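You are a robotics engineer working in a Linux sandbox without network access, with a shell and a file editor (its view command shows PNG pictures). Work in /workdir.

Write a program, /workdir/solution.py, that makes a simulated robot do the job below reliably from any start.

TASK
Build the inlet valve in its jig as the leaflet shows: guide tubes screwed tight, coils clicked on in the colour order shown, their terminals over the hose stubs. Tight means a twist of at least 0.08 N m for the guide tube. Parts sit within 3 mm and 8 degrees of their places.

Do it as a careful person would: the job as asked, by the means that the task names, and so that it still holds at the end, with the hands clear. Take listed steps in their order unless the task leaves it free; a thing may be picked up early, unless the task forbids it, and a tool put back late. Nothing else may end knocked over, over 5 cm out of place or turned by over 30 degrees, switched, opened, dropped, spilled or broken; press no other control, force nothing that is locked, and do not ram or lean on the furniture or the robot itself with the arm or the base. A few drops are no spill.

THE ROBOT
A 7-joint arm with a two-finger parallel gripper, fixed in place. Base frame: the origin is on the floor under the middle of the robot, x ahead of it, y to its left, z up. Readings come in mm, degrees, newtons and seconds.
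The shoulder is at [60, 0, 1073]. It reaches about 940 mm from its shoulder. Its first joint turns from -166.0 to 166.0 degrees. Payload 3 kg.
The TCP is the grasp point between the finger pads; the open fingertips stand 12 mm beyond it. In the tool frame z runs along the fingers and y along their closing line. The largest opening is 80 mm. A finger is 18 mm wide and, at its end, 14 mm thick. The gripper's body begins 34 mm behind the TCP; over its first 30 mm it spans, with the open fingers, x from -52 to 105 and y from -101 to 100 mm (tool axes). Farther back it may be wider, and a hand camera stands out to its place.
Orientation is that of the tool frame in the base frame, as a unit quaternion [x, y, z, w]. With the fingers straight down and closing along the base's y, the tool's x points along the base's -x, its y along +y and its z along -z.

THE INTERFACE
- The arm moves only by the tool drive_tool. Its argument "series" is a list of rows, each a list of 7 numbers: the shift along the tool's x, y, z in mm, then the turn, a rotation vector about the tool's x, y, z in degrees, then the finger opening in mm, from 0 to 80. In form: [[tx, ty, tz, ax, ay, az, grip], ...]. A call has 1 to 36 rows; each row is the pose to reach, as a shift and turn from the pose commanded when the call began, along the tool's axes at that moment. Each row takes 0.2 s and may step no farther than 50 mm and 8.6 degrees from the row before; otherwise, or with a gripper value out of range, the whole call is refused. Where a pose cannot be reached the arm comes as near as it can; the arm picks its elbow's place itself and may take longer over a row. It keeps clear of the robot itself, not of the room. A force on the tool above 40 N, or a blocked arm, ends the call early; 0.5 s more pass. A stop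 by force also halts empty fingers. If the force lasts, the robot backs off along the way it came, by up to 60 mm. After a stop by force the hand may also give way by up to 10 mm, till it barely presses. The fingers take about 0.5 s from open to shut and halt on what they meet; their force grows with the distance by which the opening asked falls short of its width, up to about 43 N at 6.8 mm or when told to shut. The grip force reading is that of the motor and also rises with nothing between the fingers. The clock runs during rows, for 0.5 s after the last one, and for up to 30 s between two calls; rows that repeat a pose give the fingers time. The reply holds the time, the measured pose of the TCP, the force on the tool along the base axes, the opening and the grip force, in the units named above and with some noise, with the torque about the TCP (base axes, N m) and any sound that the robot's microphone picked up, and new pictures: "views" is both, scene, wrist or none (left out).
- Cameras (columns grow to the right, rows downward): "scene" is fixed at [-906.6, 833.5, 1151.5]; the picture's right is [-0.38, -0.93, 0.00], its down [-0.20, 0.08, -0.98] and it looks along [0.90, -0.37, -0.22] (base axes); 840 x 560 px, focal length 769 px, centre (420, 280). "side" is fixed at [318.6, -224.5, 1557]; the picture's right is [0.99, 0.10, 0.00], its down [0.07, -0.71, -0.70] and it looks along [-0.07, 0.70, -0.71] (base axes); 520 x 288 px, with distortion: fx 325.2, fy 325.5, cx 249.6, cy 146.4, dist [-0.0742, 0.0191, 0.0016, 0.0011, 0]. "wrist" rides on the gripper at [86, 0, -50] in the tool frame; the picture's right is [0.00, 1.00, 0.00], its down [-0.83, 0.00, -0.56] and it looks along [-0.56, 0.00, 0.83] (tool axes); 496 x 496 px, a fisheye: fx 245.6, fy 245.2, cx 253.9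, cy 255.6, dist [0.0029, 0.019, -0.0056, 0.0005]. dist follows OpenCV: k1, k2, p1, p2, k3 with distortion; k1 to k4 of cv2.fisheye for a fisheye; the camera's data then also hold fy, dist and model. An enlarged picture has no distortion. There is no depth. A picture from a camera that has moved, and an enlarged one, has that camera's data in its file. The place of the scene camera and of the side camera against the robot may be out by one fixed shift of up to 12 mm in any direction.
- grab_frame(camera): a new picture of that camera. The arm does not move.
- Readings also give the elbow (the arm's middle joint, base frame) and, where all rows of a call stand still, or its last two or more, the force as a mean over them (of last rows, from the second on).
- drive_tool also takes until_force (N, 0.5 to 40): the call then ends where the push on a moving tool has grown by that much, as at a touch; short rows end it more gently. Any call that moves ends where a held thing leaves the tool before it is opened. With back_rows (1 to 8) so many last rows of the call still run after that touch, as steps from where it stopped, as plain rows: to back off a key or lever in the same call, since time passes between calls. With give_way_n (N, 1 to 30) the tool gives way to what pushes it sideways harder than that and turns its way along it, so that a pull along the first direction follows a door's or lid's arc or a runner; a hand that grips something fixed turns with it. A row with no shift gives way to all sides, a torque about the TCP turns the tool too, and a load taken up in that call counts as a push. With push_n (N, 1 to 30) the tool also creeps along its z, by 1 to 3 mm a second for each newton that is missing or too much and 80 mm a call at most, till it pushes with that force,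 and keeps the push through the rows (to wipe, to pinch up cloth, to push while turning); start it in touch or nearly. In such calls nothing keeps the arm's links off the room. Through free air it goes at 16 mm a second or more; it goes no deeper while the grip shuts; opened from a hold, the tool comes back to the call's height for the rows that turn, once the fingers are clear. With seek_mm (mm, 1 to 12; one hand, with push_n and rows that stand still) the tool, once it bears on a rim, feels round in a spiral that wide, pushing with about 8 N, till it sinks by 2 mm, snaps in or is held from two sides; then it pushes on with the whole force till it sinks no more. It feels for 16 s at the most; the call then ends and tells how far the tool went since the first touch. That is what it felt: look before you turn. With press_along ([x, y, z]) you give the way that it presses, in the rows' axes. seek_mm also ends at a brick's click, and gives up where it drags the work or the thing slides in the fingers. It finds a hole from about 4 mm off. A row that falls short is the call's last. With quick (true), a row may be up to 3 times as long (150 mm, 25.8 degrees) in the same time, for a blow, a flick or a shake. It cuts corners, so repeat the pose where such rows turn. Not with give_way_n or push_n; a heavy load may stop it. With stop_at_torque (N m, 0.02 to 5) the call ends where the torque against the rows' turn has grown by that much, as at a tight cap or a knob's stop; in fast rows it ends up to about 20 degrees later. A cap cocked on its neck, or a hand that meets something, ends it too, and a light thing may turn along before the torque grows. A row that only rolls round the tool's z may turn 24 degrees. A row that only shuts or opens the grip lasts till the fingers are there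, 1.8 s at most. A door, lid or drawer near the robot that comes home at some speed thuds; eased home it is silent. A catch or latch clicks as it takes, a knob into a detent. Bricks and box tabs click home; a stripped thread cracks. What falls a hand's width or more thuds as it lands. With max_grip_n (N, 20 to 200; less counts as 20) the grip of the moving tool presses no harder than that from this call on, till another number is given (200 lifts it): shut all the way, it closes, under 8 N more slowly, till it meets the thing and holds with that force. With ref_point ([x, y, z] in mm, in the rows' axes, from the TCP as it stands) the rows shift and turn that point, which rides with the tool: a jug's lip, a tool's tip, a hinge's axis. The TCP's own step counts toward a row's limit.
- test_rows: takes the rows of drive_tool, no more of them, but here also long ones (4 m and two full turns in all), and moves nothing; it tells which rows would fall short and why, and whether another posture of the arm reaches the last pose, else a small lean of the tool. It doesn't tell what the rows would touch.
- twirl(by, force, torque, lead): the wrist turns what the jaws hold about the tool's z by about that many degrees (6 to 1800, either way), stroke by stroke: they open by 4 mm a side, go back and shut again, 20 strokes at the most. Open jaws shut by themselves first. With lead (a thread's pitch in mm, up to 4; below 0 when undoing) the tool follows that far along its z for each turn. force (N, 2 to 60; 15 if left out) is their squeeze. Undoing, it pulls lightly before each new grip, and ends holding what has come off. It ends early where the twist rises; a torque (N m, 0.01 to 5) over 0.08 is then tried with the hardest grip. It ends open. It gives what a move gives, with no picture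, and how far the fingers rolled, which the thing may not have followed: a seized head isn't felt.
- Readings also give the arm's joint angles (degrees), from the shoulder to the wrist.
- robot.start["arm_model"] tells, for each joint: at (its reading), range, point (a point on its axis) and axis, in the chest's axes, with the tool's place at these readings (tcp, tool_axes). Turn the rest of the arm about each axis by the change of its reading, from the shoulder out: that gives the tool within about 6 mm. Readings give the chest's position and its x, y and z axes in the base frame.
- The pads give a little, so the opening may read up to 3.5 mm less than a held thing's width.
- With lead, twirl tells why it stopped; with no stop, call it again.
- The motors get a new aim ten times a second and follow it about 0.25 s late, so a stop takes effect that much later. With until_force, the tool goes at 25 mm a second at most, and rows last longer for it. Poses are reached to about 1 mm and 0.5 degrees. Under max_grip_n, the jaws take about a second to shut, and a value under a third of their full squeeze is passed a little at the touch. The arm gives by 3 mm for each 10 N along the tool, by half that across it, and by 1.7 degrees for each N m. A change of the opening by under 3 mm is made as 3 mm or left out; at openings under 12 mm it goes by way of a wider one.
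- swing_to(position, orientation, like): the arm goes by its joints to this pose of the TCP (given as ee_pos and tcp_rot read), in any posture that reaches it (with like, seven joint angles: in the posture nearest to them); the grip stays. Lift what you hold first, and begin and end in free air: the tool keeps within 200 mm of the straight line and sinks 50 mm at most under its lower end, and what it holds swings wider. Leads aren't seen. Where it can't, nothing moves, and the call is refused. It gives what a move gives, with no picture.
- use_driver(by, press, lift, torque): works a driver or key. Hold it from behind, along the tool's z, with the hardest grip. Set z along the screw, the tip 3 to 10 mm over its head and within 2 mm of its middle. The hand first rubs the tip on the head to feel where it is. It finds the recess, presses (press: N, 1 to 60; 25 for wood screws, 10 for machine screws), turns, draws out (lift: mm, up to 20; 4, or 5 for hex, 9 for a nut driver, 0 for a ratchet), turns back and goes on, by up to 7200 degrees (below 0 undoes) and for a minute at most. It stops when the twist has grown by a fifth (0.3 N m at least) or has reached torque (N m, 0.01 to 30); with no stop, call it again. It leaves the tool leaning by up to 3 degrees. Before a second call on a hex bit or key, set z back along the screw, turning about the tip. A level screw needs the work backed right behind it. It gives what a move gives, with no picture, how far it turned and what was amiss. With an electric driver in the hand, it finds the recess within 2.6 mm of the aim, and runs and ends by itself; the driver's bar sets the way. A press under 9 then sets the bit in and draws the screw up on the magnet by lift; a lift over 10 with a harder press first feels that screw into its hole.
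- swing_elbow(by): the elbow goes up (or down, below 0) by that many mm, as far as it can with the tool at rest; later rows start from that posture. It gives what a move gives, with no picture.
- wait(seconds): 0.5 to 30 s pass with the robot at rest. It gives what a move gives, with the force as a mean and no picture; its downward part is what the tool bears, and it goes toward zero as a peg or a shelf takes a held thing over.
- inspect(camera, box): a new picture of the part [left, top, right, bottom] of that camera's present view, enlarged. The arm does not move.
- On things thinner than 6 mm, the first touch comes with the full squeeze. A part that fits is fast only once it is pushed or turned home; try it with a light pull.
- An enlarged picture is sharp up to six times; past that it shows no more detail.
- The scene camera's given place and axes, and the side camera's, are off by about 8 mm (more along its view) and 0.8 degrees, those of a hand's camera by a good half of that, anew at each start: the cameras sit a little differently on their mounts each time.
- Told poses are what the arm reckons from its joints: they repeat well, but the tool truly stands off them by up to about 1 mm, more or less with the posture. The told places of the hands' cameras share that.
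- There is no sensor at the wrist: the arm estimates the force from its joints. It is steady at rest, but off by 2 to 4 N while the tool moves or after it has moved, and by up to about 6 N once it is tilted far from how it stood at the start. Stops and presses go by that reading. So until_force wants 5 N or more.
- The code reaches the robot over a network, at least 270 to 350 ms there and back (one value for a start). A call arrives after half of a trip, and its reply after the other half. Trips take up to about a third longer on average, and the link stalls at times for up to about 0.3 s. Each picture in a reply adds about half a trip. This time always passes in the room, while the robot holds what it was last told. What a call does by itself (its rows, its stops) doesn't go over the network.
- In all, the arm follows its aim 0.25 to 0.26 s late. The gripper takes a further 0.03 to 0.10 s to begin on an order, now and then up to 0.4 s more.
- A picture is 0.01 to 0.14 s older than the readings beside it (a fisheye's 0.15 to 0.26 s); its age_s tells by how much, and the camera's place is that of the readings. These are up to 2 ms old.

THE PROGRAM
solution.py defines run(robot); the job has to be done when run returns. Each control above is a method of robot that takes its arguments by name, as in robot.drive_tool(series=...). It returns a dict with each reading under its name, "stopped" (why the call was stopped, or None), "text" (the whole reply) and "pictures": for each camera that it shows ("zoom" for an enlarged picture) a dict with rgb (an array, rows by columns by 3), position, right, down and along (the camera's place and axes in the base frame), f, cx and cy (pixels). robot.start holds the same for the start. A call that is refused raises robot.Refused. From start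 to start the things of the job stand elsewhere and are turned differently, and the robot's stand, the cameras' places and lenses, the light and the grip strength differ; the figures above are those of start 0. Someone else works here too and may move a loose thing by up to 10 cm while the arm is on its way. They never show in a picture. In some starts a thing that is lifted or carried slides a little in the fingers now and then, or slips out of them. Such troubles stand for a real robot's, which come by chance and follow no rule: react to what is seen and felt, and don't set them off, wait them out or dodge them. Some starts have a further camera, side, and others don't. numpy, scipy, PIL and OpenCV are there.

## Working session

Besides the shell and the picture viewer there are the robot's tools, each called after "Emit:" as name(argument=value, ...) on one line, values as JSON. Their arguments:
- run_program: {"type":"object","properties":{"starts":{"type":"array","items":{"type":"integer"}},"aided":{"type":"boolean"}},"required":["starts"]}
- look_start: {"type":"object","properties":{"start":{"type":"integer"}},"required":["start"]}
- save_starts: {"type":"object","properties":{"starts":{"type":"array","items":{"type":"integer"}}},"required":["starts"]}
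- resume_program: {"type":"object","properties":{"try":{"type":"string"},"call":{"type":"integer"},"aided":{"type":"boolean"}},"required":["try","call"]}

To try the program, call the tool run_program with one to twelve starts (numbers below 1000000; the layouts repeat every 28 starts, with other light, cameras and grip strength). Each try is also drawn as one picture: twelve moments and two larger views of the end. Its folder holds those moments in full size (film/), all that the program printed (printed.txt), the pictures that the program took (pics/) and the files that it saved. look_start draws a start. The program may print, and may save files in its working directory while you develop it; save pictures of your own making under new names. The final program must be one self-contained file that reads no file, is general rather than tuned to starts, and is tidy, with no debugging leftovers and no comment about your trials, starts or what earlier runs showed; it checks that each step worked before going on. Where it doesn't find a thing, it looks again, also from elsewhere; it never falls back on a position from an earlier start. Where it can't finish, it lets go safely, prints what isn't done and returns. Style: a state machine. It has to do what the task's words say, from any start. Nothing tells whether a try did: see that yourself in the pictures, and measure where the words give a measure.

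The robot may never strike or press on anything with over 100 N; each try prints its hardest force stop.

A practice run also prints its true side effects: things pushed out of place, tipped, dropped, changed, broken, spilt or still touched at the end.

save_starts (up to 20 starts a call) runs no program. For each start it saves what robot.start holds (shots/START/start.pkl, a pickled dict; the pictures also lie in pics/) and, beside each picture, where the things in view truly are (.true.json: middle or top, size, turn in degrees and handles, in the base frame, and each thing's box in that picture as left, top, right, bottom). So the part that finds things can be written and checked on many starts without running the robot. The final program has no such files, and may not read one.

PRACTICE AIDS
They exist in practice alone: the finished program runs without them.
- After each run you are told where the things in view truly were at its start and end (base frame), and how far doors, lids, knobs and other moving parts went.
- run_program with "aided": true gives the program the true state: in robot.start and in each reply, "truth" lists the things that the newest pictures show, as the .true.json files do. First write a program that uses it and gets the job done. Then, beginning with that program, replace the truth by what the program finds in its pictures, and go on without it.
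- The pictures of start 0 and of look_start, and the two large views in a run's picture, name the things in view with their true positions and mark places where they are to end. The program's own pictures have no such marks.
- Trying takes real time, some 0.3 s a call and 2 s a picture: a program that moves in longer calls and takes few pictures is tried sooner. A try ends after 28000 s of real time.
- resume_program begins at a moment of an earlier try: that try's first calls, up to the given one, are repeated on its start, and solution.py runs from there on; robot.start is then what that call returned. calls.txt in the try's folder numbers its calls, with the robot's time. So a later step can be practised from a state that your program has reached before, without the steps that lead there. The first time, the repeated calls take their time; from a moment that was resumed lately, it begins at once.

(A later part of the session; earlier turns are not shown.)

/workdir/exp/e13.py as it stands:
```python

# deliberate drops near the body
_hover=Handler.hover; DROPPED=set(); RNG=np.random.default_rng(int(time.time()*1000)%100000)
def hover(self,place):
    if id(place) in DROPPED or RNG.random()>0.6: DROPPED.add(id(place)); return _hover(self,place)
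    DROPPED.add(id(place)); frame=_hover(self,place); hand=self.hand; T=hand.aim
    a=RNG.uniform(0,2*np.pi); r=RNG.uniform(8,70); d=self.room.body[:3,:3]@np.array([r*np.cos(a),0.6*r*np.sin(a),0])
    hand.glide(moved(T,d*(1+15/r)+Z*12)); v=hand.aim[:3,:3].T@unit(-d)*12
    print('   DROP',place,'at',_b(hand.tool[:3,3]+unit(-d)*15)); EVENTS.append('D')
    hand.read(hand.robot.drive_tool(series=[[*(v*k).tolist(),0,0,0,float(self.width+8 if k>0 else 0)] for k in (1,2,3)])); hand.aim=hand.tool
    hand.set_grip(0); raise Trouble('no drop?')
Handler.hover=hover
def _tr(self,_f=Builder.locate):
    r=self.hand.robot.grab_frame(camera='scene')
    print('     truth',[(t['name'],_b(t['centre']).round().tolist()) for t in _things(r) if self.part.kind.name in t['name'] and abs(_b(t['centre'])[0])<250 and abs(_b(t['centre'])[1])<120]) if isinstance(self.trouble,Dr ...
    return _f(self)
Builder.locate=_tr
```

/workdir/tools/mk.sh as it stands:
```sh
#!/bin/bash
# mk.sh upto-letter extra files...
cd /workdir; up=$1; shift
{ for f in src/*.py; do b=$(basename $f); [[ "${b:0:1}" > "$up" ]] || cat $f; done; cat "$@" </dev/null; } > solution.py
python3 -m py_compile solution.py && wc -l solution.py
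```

```bash
cd /workdir && cat src/o_machine*
```

```text
# ---------------------------------------------------------------------------------------------------------------------
# The state machine
# ---------------------------------------------------------------------------------------------------------------------

State = Enum("State", "FIND_BOARD CALIBRATE READ_LEAFLET SURVEY CHOOSE LOCATE RESTAGE CLEAR DRAG GRASP INSERT "
                      "PRESS TIGHTEN CLICK RELEASE VERIFY RECHECK RESEAT INSPECT RECOVER FINISH DONE")
FASTENING = {TUBES: State.TIGHTEN, COILS: State.CLICK}
MOST_SETBACKS, MOST_SHIFTS = 15, 12
OTHER_SIDES = (0, 25, -25)


class Builder:
    """Each state is a method that does one step and returns the next state; a Trouble leads to RECOVER.

    The valve body lies loose in its jig, so a part that may be fast on it is never lifted, only put right there.
    """

    def __init__(self, robot):
        self.hand = Hand(robot)
        views = [View(picture) for picture in robot.start["pictures"].values()]
        self.room = Room(search_board(views, self.hand.kinematics.shoulder)[0])
        self.planner = Planner(self.hand, self.room)
        self.eyes = Eyes(self.hand, self.room, self.planner)
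        self.finder = Finder(self.eyes, self.room)
        self.handler = Handler(self.hand, self.room, self.planner, self.eyes)
        self.places = []
        self.part = self.move = self.trouble = self.hint = None
        self.setbacks = self.shifts = 0
        self.inspected = False

    @property
    def open_places(self):
        return [place for place in self.places if not (place.part and place.part.fitted)]

    @property
    def place(self):
        return next(iter(self.open_places), None)

    def run(self):
        state = State.FIND_BOARD
        while state is not State.DONE:
            try:
                state = getattr(self, state.name.lower())()
            except (Trouble, self.hand.robot.Refused) as trouble:
                print(f"{state.name}: {trouble}")
                self.trouble, self.setbacks = trouble, self.setbacks + 1
                state = State.RECOVER if self.setbacks < 2 * MOST_SETBACKS else State.DONE

    def find_board(self):
        self.hand.set_grip(OPEN)
        if not any(self.eyes.find_body(yaw, 12 + abs(yaw) / 2) for yaw in OTHER_SIDES):
            raise Trouble("the valve body isn't in sight")
        if not any(self.eyes.find_leaflet(yaw) for yaw in OTHER_SIDES):
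            raise Trouble("the leaflet isn't in sight")
        return State.SURVEY if self.places else State.CALIBRATE

    def calibrate(self):
        if not self.eyes.calibrate():
            raise Trouble("the sights of the valve body don't agree")
        self.eyes.centre_camera()
        return State.READ_LEAFLET

    def read_leaflet(self):
        for yaw in OTHER_SIDES:
            colours = self.eyes.find_leaflet(yaw) and self.eyes.read_leaflet(yaw)
            if colours:
                self.places = leaflet_steps(colours)
                return State.SURVEY
        raise Trouble("the leaflet can't be read")

    def survey(self):
        """Finds every loose part, those that are easiest to tell first, and at any rate one for the next place."""
        finder, sort = self.finder, (self.place.kind, self.place.colour)
        self.hand.set_grip(OPEN)
        if self.hint is not None:
            finder.review(self.hint)
        finder.find(Counter((place.kind, place.colour) for kind in (COILS, STRAINERS, TUBES, DIAPHRAGMS, PLUNGERS)
                            for place in self.open_places if place.kind is kind), finder.sweeps(self.hint))
        finder.find(Counter([sort]), finder.close_sweeps(self.hint))
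        if not self.room.loose(*sort):
            self.setbacks += MOST_SETBACKS // 3
            raise Trouble(f"no {self.place.kind.name} is in sight")
        return State.CHOOSE

    def choose(self):
        """Picks the next move: one that gets a part on toward the next place, else one that makes room for that."""
        if not self.place:
            return State.FINISH if self.inspected else State.INSPECT
        if self.place.part:
            return State.RECHECK
        parts = sorted(self.room.loose(self.place.kind, self.place.colour), key=lambda part: (
            part.failures, part.kind.flips(part.frame), np.linalg.norm(part.middle - self.room.body[:3, 3])))
        if not parts:
            return State.SURVEY
        if self.plan(self.planner.progress, parts):
            return State.GRASP if self.move.release is None else State.RESTAGE
        near = sorted(self.room.parts, key=lambda other: np.linalg.norm(other.middle - parts[0].middle))
        if self.plan(self.planner.clearing, [other for other in near if not other.fitted and not other.cleared and (
                other in parts or np.linalg.norm(other.middle - parts[0].middle) < 110)]):
            return State.CLEAR
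        if self.plan(self.planner.dragging, parts):
            return State.DRAG
        self.part = parts[0]
        raise Trouble(f"the fingers can't get at a {self.place.kind.name}")

    def plan(self, planning, parts):
        """Takes the first of some parts for which there is a move; tells whether there was one."""
        for self.part in parts:
            self.move = planning(self.part)
            if self.move:
                return True
        return False

    def locate(self):
        if self.finder.locate(self.part, 16):
            return State.CHOOSE
        self.room.parts.remove(self.part)
        self.hint, self.part = self.part.middle, None
        return State.SURVEY

    def restage(self):
        """Takes a part that can't go into the valve as it is and sets it down in a better way."""
        self.count_shift()
        self.handler.grasp(self.part, self.move)
        self.handler.lift()
        self.handler.set_down(self.move.release)
        return State.LOCATE

    def clear(self):
        """Takes a part that is hemmed in, or in the way, to a free place."""
        state = self.restage()
        self.part.cleared = True
        return state

    def drag(self):
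        self.count_shift()
        self.handler.drag(self.part, self.move)
        return State.LOCATE

    def count_shift(self):
        self.shifts += 1
        if self.shifts > MOST_SHIFTS:
            self.shifts, self.setbacks = 0, self.setbacks + MOST_SETBACKS // 3
            raise Trouble(f"no {self.place.kind.name} gets to stand")

    def grasp(self):
        self.handler.grasp(self.part, self.move)
        self.handler.lift()
        return State.INSERT

    def insert(self):
        self.handler.insert(self.place)
        self.place.part = self.part
        return FASTENING.get(self.part.kind, State.PRESS)

    def press(self):
        self.handler.press(12)
        return State.RELEASE

    def tighten(self):
        self.place.fast |= self.handler.tighten()
        return State.VERIFY

    def click(self):
        for force in (26, 33):
            self.place.fast |= bool(self.hand.sounds)
            if not self.place.fast:
                self.handler.press(force)
        self.place.fast |= bool(self.hand.sounds)
        return State.RELEASE

    def release(self):
        self.handler.let_go(self.handler.width + self.part.kind.spare)
        return State.VERIFY

    def verify(self):
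        """Checks the part from where the hand has just let it go."""
        if not self.accept(self.eyes.look_twice(self.part.middle, 55, self.part)):
            raise Trouble(f"the {self.place} doesn't sit right")
        return State.CHOOSE

    def accept(self, views):
        """Closes the present place if its part is fast, where it has to be, and the pictures show it in place.

        A part that is fast but stays wrong is left as it is, so that the rest can still be built.
        """
        place = self.place
        distance, turned = self.handler.misfit(place, views)
        place.right = (distance <= PLACE_TOLERANCE and turned <= TURN_TOLERANCE
                       and (place.fast or place.kind not in FASTENING))
        if not (place.right or place.fast and place.rechecks >= 3):
            return False
        place.part.fitted, self.part, self.hint, self.setbacks, self.shifts = True, None, None, 0, 0
        self.start_afresh()
        return True

    def recheck(self):
        """Checks a part that has been put in from other sides; one that is loose and well off is fetched anew."""
        place, self.part = self.place, self.place.part
        place.rechecks += 1
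        target = self.room.body @ place.frame
        views = self.eyes.views(carry(target, place.kind.shape.middle), 55, 170, 2, self.part)
        if not views:
            raise Trouble(f"there is no sight of the {place}")
        if self.accept(views):
            return State.CHOOSE
        close = self.part.seen and gap(self.part.frame, target)[0] < 4 and angle(self.part.frame[:3, 2], Z) < 6
        if place.fast or close and place.rechecks % 3:
            return State.RESEAT
        place.part = None
        return State.LOCATE

    def reseat(self):
        part, grips = self.part, self.part.kind.top_grips
        _, station = self.planner.at_valve(part.frame @ grips.tools, grips.widths[0] + part.kind.spare, part)
        self.handler.grasp(part, Move(part.frame, station, grips.widths[0]))
        self.handler.straighten(self.place)
        return FASTENING.get(self.part.kind, State.PRESS)

    def inspect(self):
        """Opens the places of the parts that still show, to be checked once more."""
        self.inspected = True
        for place in self.places:
            place.part.fitted = place.kind not in (STRAINERS, COILS)
        return State.CHOOSE

    def recover(self):
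        """Frees the hand, then looks again: at the part in question or, after several setbacks, at everything."""
        handler, room, put_in = self.handler, self.room, self.place and self.place.part
        if not handler.part:
            handler.unclamp()
            if self.part:
                self.part.failures += 1
        elif isinstance(self.trouble, Dropped):
            handler.forget()
            handler.unclamp()
            self.part.frame = self.landing(self.part)
        elif put_in:
            handler.let_go(handler.width + 3.5)
        else:
            handler.lift()
            handler.put_away()
        if self.setbacks >= MOST_SETBACKS or self.places and not self.place:
            return State.FINISH
        if put_in:
            return State.RECHECK
        if self.part and self.setbacks % 3:
            return State.LOCATE
        self.hint, self.part = self.part.middle if self.part else self.hint, None
        if self.setbacks % 2 == 0:
            self.start_afresh()
        return State.FIND_BOARD

    def start_afresh(self):
        self.planner.shunned.clear()
        for part in self.room.parts:
            part.cleared = False

    def landing(self, part):
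        """Where a part that fell is likely to be: in its place if it was over that, else on what lies under it."""
        target = self.room.body @ self.place.frame
        if np.linalg.norm((part.frame - target)[:2, 3]) < 12:
            return pose(part.frame[:3, :3], target[:3, 3] + Z * self.place.bearing)
        return part.kind.toppled(part.frame, self.room.floor(part.middle))

    def finish(self):
        self.eyes.go_to_sight(self.room.board[:3, 3], 400, 0, 12)
        self.hand.set_grip(OPEN)
        return State.DONE


def run(robot):
    builder = Builder(robot)
    builder.run()
    undone = [place for place in builder.places if not place.right]
    for place in undone:
        print(f"Not done: {place}")
    if not builder.places:
        print("Not done: the valve isn't built, as the workplace couldn't be made out")
    elif not undone:
        print("The inlet valve is built.")
```

```bash
cd /workdir && tools/mk.sh z exp/dbg.py exp/e13.py && cat src/a_* src/b_* src/e_* src/f_* src/g_*
```

```text
2678 solution.py
"""Builds the inlet valve in its jig.

Lengths are in mm and angles in degrees. A pose is a 4x4 matrix. The program finds the board and the valve body,
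calibrates the hand camera on the body, reads the coil order off the leaflet and then takes the parts in the leaflet's
order. Each part is located by fitting its model to picture edges, stood up if it lies, carried, put in and checked.
"""
from collections import Counter
from contextlib import suppress
from dataclasses import dataclass, replace
from enum import Enum
from functools import cached_property
from itertools import takewhile

import cv2
import numpy as np
from scipy import ndimage
from scipy.spatial.transform import Rotation

# ---------------------------------------------------------------------------------------------------------------------
# Poses
# ---------------------------------------------------------------------------------------------------------------------

X, Y, Z = np.eye(3)
DOWN = np.diag([-1.0, 1.0, -1.0])


def unit(v):
    v = np.asarray(v, float)
    return v / np.maximum(np.linalg.norm(v, axis=-1, keepdims=True), 1e-12)


def turn(rotvec):
    return Rotation.from_rotvec(np.array(rotvec, float), degrees=True).as_matrix()


def rotvec(matrix):
    return Rotation.from_matrix(matrix).as_rotvec(degrees=True)


def pose(rotation=np.eye(3), position=(0, 0, 0)):
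    result = np.eye(4)
    result[:3, :3], result[:3, 3] = rotation, position
    return result


def shift(x=0.0, y=0.0, z=0.0):
    return pose(position=(x, y, z))


def spin(degrees):
    return pose(turn(Z * degrees))


def inverse(frame):
    return pose(frame[:3, :3].T, -frame[:3, :3].T @ frame[:3, 3])


def carry(frame, points):
    return np.asarray(points, float) @ frame[:3, :3].T + frame[:3, 3]


def moved(frame, by):
    return pose(frame[:3, :3], frame[:3, 3] + by)


def angle(a, b):
    return float(np.degrees(np.arccos(np.clip(unit(a) @ unit(b), -1, 1))))


def heading(v):
    return float(np.degrees(np.arctan2(v[1], v[0])))


def wrap(degrees, period=360):
    return (degrees + period / 2) % period - period / 2


def aligning(a, b):
    """The smallest rotation that takes direction a to direction b."""
    axis = np.cross(a, b)
    if np.linalg.norm(axis) < 1e-9:
        axis = np.cross(a, X if abs(a[0]) < 0.9 else Y)
    return turn(unit(axis) * angle(a, b))


def gap(a, b):
    """Distance and angle between two poses."""
    return np.linalg.norm(a[:3, 3] - b[:3, 3]), np.linalg.norm(rotvec(a[:3, :3].T @ b[:3, :3]))


def sphere_points(count):
    k = np.arange(count) + 0.5
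    z, around = 1 - 2 * k / count, np.pi * (1 + 5 ** 0.5) * k
    return np.c_[np.sqrt(1 - z * z) * np.cos(around), np.sqrt(1 - z * z) * np.sin(around), z]


def grid(*axes):
    return np.stack(np.meshgrid(*axes, indexing="ij"), -1).reshape(-1, len(axes)).astype(float)


# ---------------------------------------------------------------------------------------------------------------------
# Shapes
# ---------------------------------------------------------------------------------------------------------------------

FACETS = 40
VIEW_DIRECTIONS = sphere_points(700)
TEMPLATE_POINTS = 72


def circle(radius, z, facets=FACETS):
    around = (np.arange(facets) + 0.5) * 2 * np.pi / facets
    return np.c_[radius * np.cos(around), radius * np.sin(around), np.full(facets, z)]


def rounded_square(half, corner, z):
    ring = circle(corner, z)
    ring[:, :2] += np.sign(ring[:, :2]) * (half - corner)
    return ring


def lathe(*profile, facets=FACETS):
    """A solid of revolution as a stack of rings; the (radius, height) profile runs up the outside."""
    return np.array([circle(max(radius, 1e-3), z, facets) for radius, z in profile])


def block(xs, ys, zs):
    corners = np.array([[xs[1], ys[1]], [xs[0], ys[1]], [xs[0], ys[0]], [xs[1], ys[0]]], float)
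    middle = corners.mean(0) + 1e-3 * (corners - corners.mean(0))
    return np.array([np.c_[ring, np.full(4, z)] for ring, z in
                     ((middle, zs[0]), (corners, zs[0]), (corners, zs[1]), (middle, zs[1]))])


class Shape:
    """A union of solids that can tell which of its edges show from a viewpoint."""

    def __init__(self, *solids, step=1.2):
        quads, edges = [], []
        for rings in solids:
            beside = np.roll(rings, -1, 1)
            quad = np.stack([rings[:-1], beside[:-1], beside[1:], rings[1:]], 2)
            normal = unit(np.cross(quad[:, :, 2] - quad[:, :, 0], quad[:, :, 3] - quad[:, :, 1]))
            quads.append(np.concatenate([quad, normal[:, :, None]], 2).reshape(-1, 5, 3))
            edges.append(np.stack([rings[1:-1], beside[1:-1], normal[:-1], normal[1:]], 2).reshape(-1, 4, 3))
            edges.append(np.stack([rings[:-1], rings[1:], normal, np.roll(normal, 1, 1)], 2).reshape(-1, 4, 3))
        quads, edges = np.concatenate(quads), np.concatenate(edges)
        self.quads, self.normals = quads[:, :4], quads[:, 4]
        self.corners = np.unique(self.quads.reshape(-1, 3).round(2), axis=0)
        self.middle = (self.corners.min(0) + self.corners.max(0)) / 2
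        self.radius = np.linalg.norm(self.corners - self.middle, axis=1).max()
        length = np.linalg.norm(edges[:, 1] - edges[:, 0], axis=1)
        bend = np.einsum("ij,ij->i", edges[:, 2], edges[:, 3])
        count = np.where((length > 0.2) & (bend < 0.9999), np.ceil(length / step), 0).astype(int)
        owner = np.repeat(np.arange(len(edges)), count)
        along = (np.arange(len(owner)) - np.repeat(np.cumsum(count) - count, count) + 0.5) / count[owner]
        start, end, self.left, self.right = edges[owner].transpose(1, 0, 2)
        self.points, self.tangents = start + along[:, None] * (end - start), unit(end - start)
        self.lengths, self.sharp = length[owner] / count[owner], bend[owner] < 0.87
        self.hull = np.concatenate([self.corners[::3], self.points[::len(self.points) // 200 + 1]])
        self.templates = {}

    def hides(self, eye, points, margin=0.4):
        """Which points lie behind this shape as seen from the eye."""
        height = np.einsum("ij,ij->i", eye - self.quads[:, 0], self.normals)
        front = height > 0
        corners, rays = (self.quads[front] - eye).astype(np.float32), (points - eye).astype(np.float32)
        behind = rays @ self.normals[front].T.astype(np.float32) < -(height[front] + margin / 4).astype(np.float32)
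        for k in range(4):
            behind &= rays @ np.cross(corners[:, k], corners[:, (k + 1) % 4] - corners[:, k]).T <= 0
        which, face = np.nonzero(behind)
        closing = -np.einsum("ij,ij->i", unit(rays[which]), self.normals[front][face])
        ahead = np.linalg.norm(rays[which], axis=1) - height[front][face] / closing
        hidden = np.zeros(len(points), bool)
        hidden[which[ahead > margin]] = True
        return hidden

    def outline(self, eye):
        """Points, tangents and weights of the edges that show; outer edges weigh more than creases."""
        left, right = (np.einsum("ij,ij->i", eye - self.points, side) > 0 for side in (self.left, self.right))
        index = np.nonzero((left != right) | (self.sharp & left & right))[0]
        index = index[~self.hides(eye, self.points[index], 1.0)]
        weights = self.lengths[index] * np.where(left[index] != right[index], 1.0, 0.5)
        return self.points[index], self.tangents[index], weights

    def template(self, direction):
        """An evenly thinned outline from one of the fixed view directions."""
        if direction not in self.templates:
            points, tangents, weights = self.outline(self.middle + 250 * VIEW_DIRECTIONS[direction])
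            total = np.cumsum(weights)
            index = np.searchsorted(total, (np.arange(TEMPLATE_POINTS) + 0.5) * total[-1] / TEMPLATE_POINTS)
            self.templates[direction] = np.stack([points[index], tangents[index]])
        return self.templates[direction]


# ---------------------------------------------------------------------------------------------------------------------
# The things of the job. The board's frame has its origin in the middle of its top, x away from the inlet and y away
# from the hose stubs; the valve body shares it. A part's frame has its origin under its middle and z up when fitted.
# ---------------------------------------------------------------------------------------------------------------------

BOARD_HALF = np.array([350.0, 130.0])
BOARD_THICKNESS = 14.0
BOARD = Shape(block((-350, 350), (-130, 130), (-0.1, 0)), step=6)
SLAB = Shape(block((-350, 350), (-130, 130), (-BOARD_THICKNESS, -1)), step=400)

INLET_X, SEAT_XS = -75.0, (-25.0, 25.0, 75.0)
SEAT_RIM, SEAT_FLOOR, INLET_RIM = 34.0, 23.7, 47.4


def valve_body():
    seat = lathe((0, 2), (16, 2), (16, SEAT_RIM), (12.45, SEAT_RIM), (12.45, SEAT_FLOOR), (1.7, SEAT_FLOOR),
                 (1.7, SEAT_FLOOR - 0.3), (0, SEAT_FLOOR - 0.3))
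    inlet = lathe((0, 2), (14.9, 2), (14.9, 27.4), (13.2, 27.4), (13.2, INLET_RIM), (10.2, INLET_RIM), (10.2, 33),
                  (0, 33))
    stub = carry(pose(turn(X * 90), (0, 0, 12.2)),
                 lathe((0, 14), (5.5, 14), (5.5, 35.4), (6.5, 35.4), (5.5, 42.4), (0, 42.4), facets=20))
    pipe = carry(pose(turn(Y * 90), (0, 0, 12.5)), lathe((0, -75), (10.1, -75), (10.1, 75), (0, 75), facets=20))
    return Shape(block((-105, 105), (-24.8, 24.8), (0, 2.2)), pipe, carry(shift(INLET_X), inlet),
                 *(carry(shift(x), solid) for x in SEAT_XS for solid in (seat, stub)))


def coil_shape():
    core = np.array([circle(7.7, 31), circle(7.7, 0), rounded_square(15.25, 6.3, 0), rounded_square(15.25, 6.3, 31),
                     circle(7.7, 31), circle(7.7, 30.99)])
    yoke = [block(xs, (-8.9, 8.9), (1.2, 30.2)) for xs in ((-16.5, -15.25), (15.25, 16.5))]
    terminals = [block((x - 0.4, x + 0.4), (-29.6, -20.5), (19.6, 26.3)) for x in (-5, 5)]
    return Shape(core, block((-9.9, 9.9), (-20.5, -15.25), (16.5, 29.2)), *yoke, *terminals)


BODY = valve_body()
STRAINER = Shape(lathe((0, 0), (8.8, 0), (9.9, 1.2), (9.9, 14), (0, 14)), block((-7.2, 7.2), (-2, 2), (14, 26.4)))
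DIAPHRAGM = Shape(lathe((0, 0), (11.1, 0), (11.9, 0.8), (11.9, 3.6), (7.45, 3.6), (7.45, 18.7), (7.15, 19), (6.25, 19),
                        (5.3, 18.1), (5.3, 11.2), (0, 11.2)))
PLUNGER = Shape(lathe((0, 0), (3.85, 0), (5, 1.1), (5, 26.9), (3.85, 28), (0, 28)))
TUBE = Shape(lathe((0, 15), (8.2, 15), (8.2, 0.2), (11.9, 0.2), (11.9, 7.7), (15.3, 7.7), (15.3, 16.9), (14.4, 19.5),
                   (7.3, 19.5), (7.3, 52.7), (5.7, 54.4), (0, 54.4)))
COIL = coil_shape()

LEAFLET_LEAN, PANEL = 59.0, np.array([152.0, 68.0, 0.0])
LEAFLET = Shape(block((-215, 215), (0, 307), (-0.1, 0)), step=6)


# ---------------------------------------------------------------------------------------------------------------------
# Finding the board
# ---------------------------------------------------------------------------------------------------------------------


def woodness(rgb):
    """From -1 for the table's colour to 1 for the board's, whatever the light."""
    red, green, blue = np.moveaxis(np.asarray(rgb, np.float32), -1, 0)
    return np.clip(((red - blue) / (red + green + blue + 20) - 0.03) / 0.04, -1, 1)


def search_board(views, shoulder):
    """The pose at which a wood-coloured rectangle with a dark border best explains the pictures, and its score."""
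    cell, cells = 10.0, 200
    spots = (grid(np.arange(cells), np.arange(cells)).reshape(cells, cells, 2) - cells / 2) * cell
    kernels = []
    for yaw in range(0, 180, 5):
        beyond = (np.abs(spots @ turn(Z * yaw)[:2, :2]) - BOARD_HALF).max(-1)
        inner, border = beyond < 0, (beyond > 0) & (beyond < 45)
        kernels.append(np.fft.rfft2(np.fft.ifftshift(inner / inner.sum() - border / border.sum())))
    best = (-np.inf, None)
    woods = [cv2.GaussianBlur(woodness(view.rgb), (0, 0), 1.5) * (view.rgb.max(2) > 3) for view in views]
    for z in shoulder[2] - np.arange(160, 500, 20):
        points = np.dstack([spots + shoulder[:2], np.full((cells, cells), z)])
        seen = 0
        for view, wood in zip(views, woods):
            pixels = view.project(points)
            seen = seen + sample(wood, pixels) * view.inside(pixels)
        spectrum = np.fft.rfft2(seen / len(views))
        for k, kernel in enumerate(kernels):
            score = np.fft.irfft2(spectrum * kernel)
            at = np.unravel_index(score.argmax(), score.shape)
            if score[at] > best[0]:
                best = (score[at], pose(turn(Z * 5 * k), points[at]))
    score, board = best
    if board[:3, 1] @ (board[:3, 3] - shoulder) < 0:
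        board = board @ spin(180)
    return board, score


def settle_board(board, view):
    """The board's pose, kept level, from a picture that shows most of it."""
    yaws = np.array([turn(Z * yaw) @ board[:3, :3] for yaw in np.arange(-6, 6.1, 1.5)])
    best = (-1.0, board)
    for rise in range(-48, 49, 8):
        middles = np.tile(board[:3, 3] + Z * rise, (len(yaws), 1))
        offsets = grid(np.arange(-60, 61, 4), np.arange(-60, 61, 4), [0])
        scores = scan(BOARD, yaws, middles, offsets, [view], 4.0)
        if scores.max() > best[0]:
            best = (scores.max(), best_poses(BOARD, yaws, middles, offsets, scores, 1)[0])
    return fit(BOARD, best[1], [view], (8, 5, 3), LEVEL)


def locate_body(guess, views, doubt):
    """The valve body's level pose within doubt mm of a guess, and its support."""
    yaws = np.array([turn(Z * yaw) @ guess[:3, :3] for yaw in (-1.5, 0, 1.5)])
    sight = unit(carry(guess, BODY.middle) - views[0].eye)
    middles = np.array([carry(guess, BODY.middle) + sight * depth for depth in np.linspace(-doubt, doubt, 5)])
    yaws, middles = np.repeat(yaws, len(middles), 0), np.tile(middles, (len(yaws), 1))
    steps = np.arange(-doubt, doubt + 0.1, 1.2)
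    offsets = grid(steps, steps, [0]) @ views[0].frame[:3, :3].T
    scores = scan(BODY, yaws, middles, offsets, views, 0.8)
    fits = [fit(BODY, frame, views, (2, 1.2, 0.8), LEVEL) for frame in
            best_poses(BODY, yaws, middles, offsets, scores, 2)]
    return max(((frame, support(BODY, frame, views)) for frame in fits), key=lambda found: found[1])


def leaflet_pose(board, x, y, yaw):
    """The leaflet's frame: its origin in the middle of its lower edge, x along that edge, y up the page."""
    return board @ shift(x, y, 2 - BOARD_THICKNESS) @ spin(yaw) @ pose(turn(X * LEAFLET_LEAN))


def search_leaflet(board, views):
    """The place behind the board at which a pale page with darker surroundings best explains the pictures."""
    page = grid(np.linspace(-203, 203, 12), np.linspace(12, 295, 8), [0])
    outward = 1.0 * (page == page.max(0)) - (page == page.min(0))
    page, around = page[outward.any(1)], (page + 24 * outward)[outward.any(1)]
    places = grid(np.arange(-220, 221, 8), np.arange(130, 310, 6))
    best = (-np.inf, None)
    pales = [np.log(cv2.GaussianBlur(view.rgb.min(2).astype(np.float32), (0, 0), 1.5) + 25) for view in views]
    for yaw in range(-24, 25, 3):
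        slides = np.c_[places, np.zeros(len(places))] @ board[:3, :3].T
        inner, outer = (carry(leaflet_pose(board, 0, 0, yaw), points) + slides[:, None] for points in (page, around))
        score = 0
        for view, pale in zip(views, pales):
            a, b = view.project(inner), view.project(outer)
            step = np.clip(sample(pale, a) - sample(pale, b), -0.5, 0.5)
            score = score + (step * view.inside(a) * view.inside(b)).mean(1)
        if score.max() > best[0]:
            best = (score.max(), leaflet_pose(board, *places[score.argmax()], yaw))
    return best[1]


def read_colours(leaflet, view):
    """The coils' colours from the inlet on, as the leaflet's view from above shows them, or None."""
    xs, ys = (np.arange(middle - half, middle + half, 0.5) for middle, half in zip(PANEL, (52, 24)))
    places = grid(xs, ys, [0]).reshape(len(xs), len(ys), 3)
    page = sample(view.rgb, view.project(carry(leaflet, places))).astype(np.float32)
    paper = page[page.sum(2) >= np.median(page.sum(2))].mean(0)
    centres = {}
    for colour, tint in tints(page * 200 / paper).items():
        labels = ndimage.label(tint > 0.5)[0]
        sizes = np.bincount(labels.ravel(), minlength=2)[1:]
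        if sizes.max() < 100:
            return None
        centres[colour] = places[labels == sizes.argmax() + 1].mean(0)
    order = sorted(centres, key=lambda colour: np.linalg.norm(centres[colour] - centres["yellow"]))
    steps = np.diff([centres[colour] for colour in order], axis=0)
    return order[1:] if np.linalg.norm(steps - steps.mean(0), axis=1).max() < 6 else None


# ---------------------------------------------------------------------------------------------------------------------
# Clearances
# ---------------------------------------------------------------------------------------------------------------------


@dataclass
class Solid:
    """A box, or a cylinder along its z, for clearance checks."""
    frame: np.ndarray
    half: tuple
    round: bool = False

    def placed(self, frame):
        return Solid(frame @ self.frame, self.half, self.round)

    def distance(self, points):
        x, y, z = np.abs(np.tensordot(self.frame[:3, :3].T, points - self.frame[:3, 3], (1, -1)))
        if self.round:
            x, y = np.hypot(x, y), -np.inf
        x, y, z = x - self.half[0], y - self.half[1], z - self.half[2]
        outside = np.sqrt(np.maximum(x, 0) ** 2 + np.maximum(y, 0) ** 2 + np.maximum(z, 0) ** 2)
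        return outside + np.minimum(np.maximum(np.maximum(x, y), z), 0)


def box(xs, ys, zs):
    ends = np.array([xs, ys, zs], float)
    return Solid(shift(*ends.mean(1)), tuple(np.abs(np.diff(ends)[:, 0]) / 2))


def drum(radius, low, high, x=0.0):
    return Solid(shift(x, 0, (low + high) / 2), (radius, radius, (high - low) / 2), True)


def nearest(solids, points):
    """The distance from each point to the nearest of the solids."""
    return np.min([solid.distance(points) for solid in solids], 0)


def skin(xs, ys, zs, step):
    """Points on the faces of a box."""
    points = grid(*(np.linspace(a, b, int(np.ceil(abs(b - a) / step)) + 1) for a, b in (xs, ys, zs)))
    return points[((points == points.min(0)) | (points == points.max(0))).any(1)]


def with_radius(points, radius=0.0):
    return np.c_[points, np.full(len(points), radius)]


FINGER_TIP, PAD_TOP, PAD_HALF = 12.0, -5.0, 9.0
PAD_POINTS = skin((-PAD_HALF, PAD_HALF), (0, 14), (PAD_TOP, FINGER_TIP), 4.7)
SHANK_POINTS = np.concatenate([skin((-10, 10), (low, high), (z, z), 5) for z, low, high in
                               ((-9, 6, 17), (-14, 8, 21), (-20, 11, 25), (-27, 11, 25))])
CAMERA_POINTS = carry(pose(turn(Y * -34.2), (92, 0, -69)), skin((-13.5, 13.5), (-13.5, 13.5), (-13, 13), 9))
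PALM_POINTS = with_radius(skin((-19, 19), (-101, 101), (-34, -34), 10))
HAND_POINTS = np.concatenate([
    PALM_POINTS,
    with_radius(grid([0], np.linspace(-82, 82, 11), [-53]), 20),
    with_radius(grid([0], np.linspace(-72, 72, 7), [-80, -110]), 31),
    with_radius(skin((-52, -30), (-25, 25), (-50, -90), 12)),
    with_radius(CAMERA_POINTS),
    with_radius(np.array([[45.0, 0, -92], [65, 0, -83]]), 9),
    with_radius(grid([0], [0], [-115, -140, -165]), 47),
])
HAND_CORNERS = HAND_POINTS[np.unique((sphere_points(400) @ HAND_POINTS[:, :3].T + HAND_POINTS[:, 3]).argmax(1))]


def finger_points(opening):
    one = np.concatenate([PAD_POINTS, SHANK_POINTS]) + Y * opening / 2
    return with_radius(np.concatenate([one, one * [1, -1, 1]]))


def pad_corners(opening):
    return with_radius(grid([-PAD_HALF, 0, PAD_HALF], np.outer([-1, 1], opening / 2 + np.array([0, 7, 14])).ravel(),
                            [0, FINGER_TIP]))


def hand_points(opening):
    return np.concatenate([finger_points(opening), HAND_POINTS])


def clearance(solids, points, radii):
    """The least distance from each set of spheres to the solids."""
    least = np.full(len(points), 60.0)
    if not len(points):
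        return least
    middles = points.mean(1)
    extents = (np.linalg.norm(points - middles[:, None], axis=2) + radii).max(1)
    for solid in solids:
        near = solid.distance(middles) - extents < least
        if near.any():
            least[near] = np.minimum(least[near], (solid.distance(points[near]) - radii).min(1))
    return least


def tool_clearance(solids, tools, spheres):
    """The same for spheres that ride with each tool pose."""
    batches = np.array_split(tools, len(tools) // 1000 + 1)
    return np.concatenate([clearance(solids, spheres[:, :3] @ batch[:, :3, :3].transpose(0, 2, 1)
                                     + batch[:, None, :3, 3], spheres[:, 3]) for batch in batches])


def arm_clearance(kinematics, solids, postures):
    """How far the wrist and the forearm stay from the solids, and the wrist and the hand from the robot's column."""
    points, axes, tools = kinematics.forward(postures)
    elbow, wrist, last = points[:, 3], points[:, 5], tools[:, :3, 3] - 207 * tools[:, :3, 2]
    spheres = [(last, 56), (last - 35 * tools[:, :3, 2], 52), (wrist, 60), (elbow, 85)]
    spheres += [(wrist + side * 65 * axes[:, 5] - back * axes[:, 4], 56) for side in (-1, 1) for back in (0, 80)]
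    spheres += [(wrist + share * (elbow - wrist), 72) for share in (0.4, 0.7)]
    centres, radii = np.stack([centre for centre, _ in spheres], 1), np.array([radius for _, radius in spheres])
    column = [drum(95, -360, 90).placed(shift(*kinematics.shoulder))]
    return np.min([clearance(solids, centres, radii), clearance(column, centres[:, :3], radii[:3]),
                   tool_clearance(column, tools, HAND_POINTS[::6])], axis=0)
```

```bash
cd /workdir && cat src/h_* src/i_*
```

```text
# ---------------------------------------------------------------------------------------------------------------------
# The robot
# ---------------------------------------------------------------------------------------------------------------------

CAMERA_LEAN = 34.19
MOUNT = pose(turn(Y * -CAMERA_LEAN) @ turn(Z * 90), (86.0, 0.0, -50.2))
OPEN = 80.0


class Trouble(Exception):
    """A step did not work."""


class NoWay(Trouble):
    """The arm did not get to a pose; another one may do."""


class Dropped(Trouble):
    """The held part has left the fingers."""


def finger_blockers(opening):
    """The hand as the hand camera sees it."""
    fingers = [block((-9.5, 9.5), sorted((side * (opening / 2 + a), side * (opening / 2 + b))), zs)
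               for side in (-1, 1) for a, b, zs in ((-0.5, 15, (-6, 12.5)), (7, 21, (-16, -6)), (9, 26, (-34, -16)))]
    return Shape(*fingers, block((-21, 21), (-102, 102), (-90, -33)), step=100)


class Hand:
    """The robot's controls, with all poses in the frame of the hand camera's pictures."""

    def __init__(self, robot):
        self.robot = robot
        self.kinematics = Kinematics(robot.start)
        self.lens = View(robot.start["pictures"]["wrist"])
        self.correction = np.eye(4)
        self.biases = [np.zeros(3)]
        self.grip, self.least_opening, self.sounds = OPEN, -np.inf, []
        self.read(robot.start)
        self.aim = self.tool

    @property
    def bias(self):
        """The steady difference between the tool's place in the pictures and in the readings."""
        return np.mean(self.biases[1:][-20:] or self.biases, 0)

    @property
    def camera(self):
        return MOUNT @ self.correction

    def read(self, reply):
        self.reply = reply
        self.reading = np.array(reply["ee_pos"], float)
        self.tool = pose(Rotation.from_quat(reply["tcp_rot"]).as_matrix(), self.reading + self.bias)
        self.posture = np.array(reply["joint angles"], float)
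        self.opening = reply["opening"]
        self.stopped = reply["stopped"]
        if reply.get("heard"):
            self.sounds.append(reply["heard"])

    def look(self, point, radius):
        """An enlarged hand-camera picture that spans the given radius around a point, taken at rest."""
        if self.reading is not None:
            self.read(self.robot.wait(seconds=0.5))
            self.check_grip()
        lens = self.lens
        lens.frame = self.tool @ self.camera
        half = lens.focal[0] * np.arctan2(radius, np.linalg.norm(point - lens.eye))
        half = np.clip(half, lens.size.max() / 12, lens.size.min() / 2)
        middle = np.clip(lens.project(point), half, lens.size - half)
        reply = self.robot.inspect(camera="wrist", box=[*(middle - half).tolist(), *(middle + half).tolist()])
        view = View(reply["pictures"]["zoom"], self.correction)
        told = view.told @ inverse(MOUNT)
        self.tool = pose(Rotation.from_matrix(told[:3, :3]).as_matrix(), told[:3, 3])
        if self.reading is not None:
            self.biases.append(self.tool[:3, 3] - self.reading)
            self.reading = None
        view.blockers = [(finger_blockers(self.opening), self.tool)]
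        return view

    def aimed(self, point, distance, yaw, pitch):
        """The tool pose whose camera looks at a point, toward the yaw's heading and pitched up from straight down."""
        rotation = turn(Z * yaw) @ turn(Y * (CAMERA_LEAN - pitch)) @ DOWN
        return pose(rotation, point - rotation @ (self.camera[:3, 3] + distance * self.camera[:3, 2]))

    def swing(self, tool, posture):
        """Goes by the joints; tells whether the robot took the order."""
        try:
            self.read(self.robot.swing_to(position=(tool[:3, 3] - self.bias).tolist(), like=posture.tolist(),
                                          orientation=Rotation.from_matrix(tool[:3, :3]).as_quat().tolist()))
        except self.robot.Refused:
            return False
        self.arrive(tool)
        return True

    def glide(self, tool, step=20.0, **options):
        """Goes in a straight line, in rows of at most step mm."""
        change = inverse(self.aim) @ tool
        row = np.r_[change[:3, 3], rotvec(change[:3, :3])]
        count = int(np.clip(np.ceil(max(np.linalg.norm(row[:3]) / step, np.linalg.norm(row[3:]) / 6)), 1, 36))
        rows = [[*(row * k / count).tolist(), float(self.grip)] for k in range(1, count + 1)]
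        self.read(self.robot.drive_tool(series=rows, **options))
        self.arrive(tool)

    def arrive(self, tool):
        """Rows count from the commanded pose, which after a stop is where the tool stands."""
        self.aim = self.tool if self.stopped else tool
        self.check_grip()

    def check_grip(self):
        if self.opening < self.least_opening:
            self.least_opening = -np.inf
            raise Dropped("the part slipped out of the fingers")

    def feel(self, push, reach):
        """Feels for a hole under the held part and pushes it in."""
        self.read(self.robot.drive_tool(series=[[0.0] * 6 + [self.grip]] * 3, push_n=push, seek_mm=reach))
        self.arrive(self.tool)

    def twirl(self, by, force, torque, lead):
        """Turns what is between the jaws; tells why it stopped early, if it did."""
        self.read(self.robot.twirl(by=by, force=force, torque=torque, lead=lead))
        self.aim, self.grip = self.tool, self.opening
        return self.stopped or ""

    def set_grip(self, opening, **options):
        self.grip = float(np.clip(opening, 0, OPEN))
        self.read(self.robot.drive_tool(series=[[0.0] * 6 + [self.grip]], **options))
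        self.arrive(self.aim)


# ---------------------------------------------------------------------------------------------------------------------
# The kinds of parts and the ways to hold them
# ---------------------------------------------------------------------------------------------------------------------

FINGER_MARGIN, HAND_MARGIN, ARM_MARGIN = 1.2, 6.0, 15.0
SPARE_OPENINGS = (14.0, 6.0, 3.0)


@dataclass
class Face:
    """Where the pads can press on a part: the closing line, the width along it and points midway between the pads."""
    closing: np.ndarray
    width: float
    points: np.ndarray


@dataclass
class Grips:
    """Tool poses in a part's frame, each with the part's width between the pads and a cost."""
    tools: np.ndarray
    widths: np.ndarray
    costs: np.ndarray

    def __getitem__(self, index):
        return Grips(self.tools[index], self.widths[index], self.costs[index])

    def __len__(self):
        return len(self.costs)

    @staticmethod
    def joined(groups):
        return Grips(*(np.concatenate(column) for column in zip(*((g.tools, g.widths, g.costs) for g in groups))))

    def both_ways(self):
        """These grips, also with the hand turned half round."""
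        return Grips.joined([self, Grips(self.tools @ spin(180), self.widths, self.costs)])

    def turned(self, step):
        """These grips all round the part's axis."""
        return Grips.joined([Grips(spin(yaw) @ self.tools, self.widths, self.costs) for yaw in range(0, 360, step)])


def side(radius, low, high):
    return Face(Y, 2 * radius, grid([0], [0], np.arange(low, high + 0.1)))


def face_grips(face, solids, middle):
    """The grips on a face that give the pads a long contact and keep the hand off the rest of the part."""
    base = aligning(Y, face.closing)
    flat = face.points @ base
    low, high, step = flat.min(0) - 15, flat.max(0) + 15, 0.9 if face.width < 20 else 2.5
    places = grid(np.arange(low[0], high[0], step), [flat[0, 1]], np.arange(low[2], high[2], 3.0)) @ base.T
    groups = []
    for lean in range(0, 360, 6):
        rotation = base @ turn(Y * lean)
        local = ((face.points - places[:, None]) @ rotation)[..., ::2] - [0, (FINGER_TIP + PAD_TOP) / 2]
        on_pad = (np.abs(local) < [PAD_HALF - 0.5, (FINGER_TIP - PAD_TOP) / 2 - 0.5]).all(-1)
        weights = on_pad[..., None] / np.maximum(on_pad.sum(1), 1)[:, None, None]
        centre = (local * weights).sum(1)
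        length = np.sqrt(12 * ((local - centre[:, None]) ** 2 * weights).sum((1, 2)))
        costs = (0.2 * np.maximum(14 - length, 0) + 0.08 * np.linalg.norm(centre, axis=1)
                 + 0.02 * np.linalg.norm(places - middle, axis=1))
        tools = np.tile(pose(rotation), (len(places), 1, 1))
        tools[:, :3, 3] = places
        groups.append(Grips(tools, np.full(len(places), face.width), costs)[length >= 5.5])
    grips = Grips.joined(groups)
    grips = grips[tool_clearance(solids, grips.tools, finger_points(face.width + 4)) > 1.5]
    return grips[tool_clearance(solids, grips.tools, PALM_POINTS) > 4]


def pinches(shape, frame):
    """The grips from above on any bit of a part at a pose that may just do to fetch it out of a corner."""
    points, groups = shape.points[::len(shape.points) // 500 + 1] - shape.middle, []
    places = grid(np.arange(-24, 25, 2), [0], np.arange(-32, 5, 2))
    for yaw, lean, roll in grid(range(0, 180, 10), (-40, -20, 0, 20, 40), (-20, 0, 20)):
        rotation = frame[:3, :3].T @ turn(Z * yaw) @ DOWN @ turn(Y * lean) @ turn(X * roll)
        x, y, z = (points @ rotation).T
        depth = np.minimum(PAD_HALF - np.abs(x - places[:, :1]), FINGER_TIP - z + places[:, 2:])
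        keep = ((depth > 2.5).sum(1) > 5) & (z.min() - places[:, 2] > -26)
        depth, at = depth[keep], places[keep]
        reaches, slopes, contacts = [], 0, []
        for way in (y, -y):
            reaches.append(np.where(depth > 0, way, -99).max(1))
            inner = np.where(depth > 2.5, way, -99).max(1)
            slopes = slopes + reaches[-1] - inner
            touching = (depth > 0) & (way > inner[:, None] - 0.7)
            contacts.append(touching @ np.c_[x, z] / touching.sum(1)[:, None])
        widths = sum(reaches)
        askew = np.linalg.norm(contacts[0] - contacts[1], axis=1) / (widths + 4)
        costs = 1.5 * slopes + 4 * askew + 0.03 * np.linalg.norm(sum(contacts), axis=1) + 8 / depth.max(1)
        tools = np.tile(pose(rotation), (len(at), 1, 1))
        tools[:, :3, 3] = shape.middle + (at + np.outer(reaches[0] - widths / 2, Y)) @ rotation.T
        groups.append(Grips(tools, widths.round(), costs)[(widths > 3) & (slopes < 2) & (askew < 0.6)])
    return Grips.joined(groups)


@dataclass(eq=False)
class Kind:
    """A kind of part.

    period is its symmetry about z, 0 if it is round, and twin a turn that leaves it looking the same. rests are its
    tilts on a flat top, each with the flips needed to stand it up from there, and leans its tilts against the board's
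    rim. Let go at a tilt of up to slack, it still drops into a rest. It can be held by its faces; it goes into the
    valve held by the first of them with the TCP at top_height, and there the fingers open by spare. A fit to pictures
    of it has a support of at least least_support.
    """
    name: str
    shape: Shape
    solids: list
    period: int
    rests: list
    slack: float
    faces: list
    top_height: float
    least_support: float
    spare: float = 8.0
    leans: tuple = ()
    twin: np.ndarray = None

    def __post_init__(self):
        self.rests = [(flips, self.resting(turn(tilt))) for flips, tilt in self.rests]

    def resting(self, rotation):
        return pose(rotation, -Z * (self.shape.corners @ rotation.T)[:, 2].min())

    @cached_property
    def grips(self):
        grips = Grips.joined([face_grips(face, self.solids, self.shape.middle) for face in self.faces])
        return grips.both_ways() if self.period else grips.turned(15)

    @cached_property
    def top_grips(self):
        """The grips from straight above by which the part is put into the valve."""
        face = self.faces[0]
        tool = pose(turn(Z * (heading(face.closing) - 90)) @ DOWN, Z * self.top_height)
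        return Grips(tool[None], np.array([face.width]), np.zeros(1)).turned(180 if self.period else 15)

    def levelled(self, frame):
        """The same pose, with a round part turned about its axis so that its y is level."""
        level = np.cross(Z, frame[:3, 2])
        if self.period or np.linalg.norm(level) < 0.02:
            return frame
        return frame @ spin(heading(level @ frame[:3, :3]) - 90)

    def twins(self, frame):
        """The poses that look the same as the given one, that nearest to a rest first."""
        frames = [frame] if self.twin is None else [frame, frame @ self.twin]
        return sorted(map(self.levelled, frames), key=lambda twin: round(self.nearest_rest(twin)[2]))

    def nearest_rest(self, frame):
        """The flips and the frame of the rest nearest to a pose, and the angle between the two."""
        offs = [angle(self.levelled(frame)[2, :3], rest[2, :3]) for _, rest in self.rests]
        return *self.rests[int(np.argmin(offs))], min(offs)

    def flips(self, frame):
        """How many flips the part needs; one that leans counts as a little worse than its nearest rest."""
        flips, _, off = self.nearest_rest(frame)
        return flips + 0.5 * (off > 4)

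    def release(self, rest, frame, slack):
        """A rest, tilted by some degrees toward a pose: let go like this, the part drops into the rest."""
        up, now = rest[2, :3], self.levelled(frame)[2, :3]
        return self.resting(rest[:3, :3] @ turn(unit(np.cross(now, up)) * min(slack, angle(up, now))))

    def toppled(self, frame, floor):
        """The rest on a floor of the given height into which the part drops from a pose."""
        frame = self.twins(frame)[0]
        rest = self.nearest_rest(frame)[1]
        return pose(aligning(frame[:3, :3] @ rest[2, :3], Z) @ frame[:3, :3], [*frame[:2, 3], floor + rest[2, 3]])

    @cached_property
    def orientations(self):
        """Rotations that cover every way in which the part can lie."""
        spins = [turn(Z * yaw) for yaw in (range(0, self.period, 12) if self.period else [0])]
        return np.array([aligning(Z, axis) @ about for axis in sphere_points(280) for about in spins])


def patch(xs, ys, zs):
    return grid(*(np.arange(low, high + 0.1, 1.5) for low, high in (xs, ys, zs)))


TAB = Face(Y, 4.0, patch((-6, 6), (0, 0), (14, 26)))
BASKET, CUP, PIN, STEM = side(10, 0, 13), side(7.45, 4, 19), side(5, 1, 27), side(7.3, 20, 52)
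YOKE = Face(X, 33.0, patch((0, 0), (-8.25, 8.25), (2, 29)))
COIL_ENDS = patch((-13.5, 13.5), (-13.5, 13.5), (15.5, 15.5))
ENDS = Face(Z, 31.0, COIL_ENDS[np.linalg.norm(COIL_ENDS[:, :2], axis=1) > 8])

STRAINERS = Kind(
    "strainer", STRAINER, [drum(10, 0, 13.5), box((-7, 7), (-2, 2), (13.5, 26.6))], period=180, twin=spin(180),
    rests=[(0, 0 * Y), (1, 90 * Y), (1, -90 * X)], slack=15, faces=[TAB, BASKET, Face(X, 20.0, BASKET.points)],
    top_height=27.5, least_support=0.42)
DIAPHRAGMS = Kind(
    "diaphragm", DIAPHRAGM, [drum(12, 0, 3.5), drum(7.45, 3.5, 19)], period=0,
    rests=[(0, 0 * Y), (1, 106.4 * Y), (2, 180 * Y)], leans=(40, 65, 130), slack=32, faces=[CUP],
    top_height=24.5, least_support=0.4)
PLUNGERS = Kind(
    "plunger", PLUNGER, [drum(5, 0, 28)], period=0, twin=shift(z=28) @ pose(turn(Y * 180)),
    rests=[(0, 0 * Y), (1, 90 * Y)], leans=(55,), slack=0, faces=[PIN],
    top_height=24.0, least_support=0.47)
TUBES = Kind(
    "guide tube", TUBE, [drum(12, 0, 7.7), drum(15.3, 7.7, 19.5), drum(7.3, 19.5, 54.4)], period=0,
    rests=[(0, 0 * Y), (1, 102.5 * Y)], leans=(79, 126), slack=6, faces=[STEM],
    top_height=42.0, least_support=0.32)
COILS = Kind(
    "coil", COIL, [box((-15.25, 15.25), (-15.25, 15.25), (0, 31)), box((-16.5, 16.5), (-9, 9), (1, 30)),
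                   box((-10, 10), (-20.5, -15), (16.5, 29.2)), box((-5.5, 5.5), (-29.6, -20), (19.6, 26.3))],
    period=360, rests=[(0, 0 * Y), (1, -90 * X), (1, 53 * X), (2, 90 * Y), (2, -90 * Y), (2, 180 * Y)], slack=15,
    faces=[YOKE, ENDS],
    top_height=29.0, least_support=0.37, spare=3.0)


@dataclass(eq=False)
class Part:
    kind: Kind
    frame: np.ndarray
    colour: str = None
    fitted: bool = False
    seen: bool = True
    cleared: bool = False
    failures: int = 0
    drags: int = 0

    @property
    def middle(self):
        return carry(self.frame, self.kind.shape.middle)

    @property
    def solids(self):
        return [solid.placed(self.frame) for solid in self.kind.solids]

    @property
    def doubtful(self):
        """Whether so many tries at it have failed that it may be something else."""
        return self.failures >= 3
```

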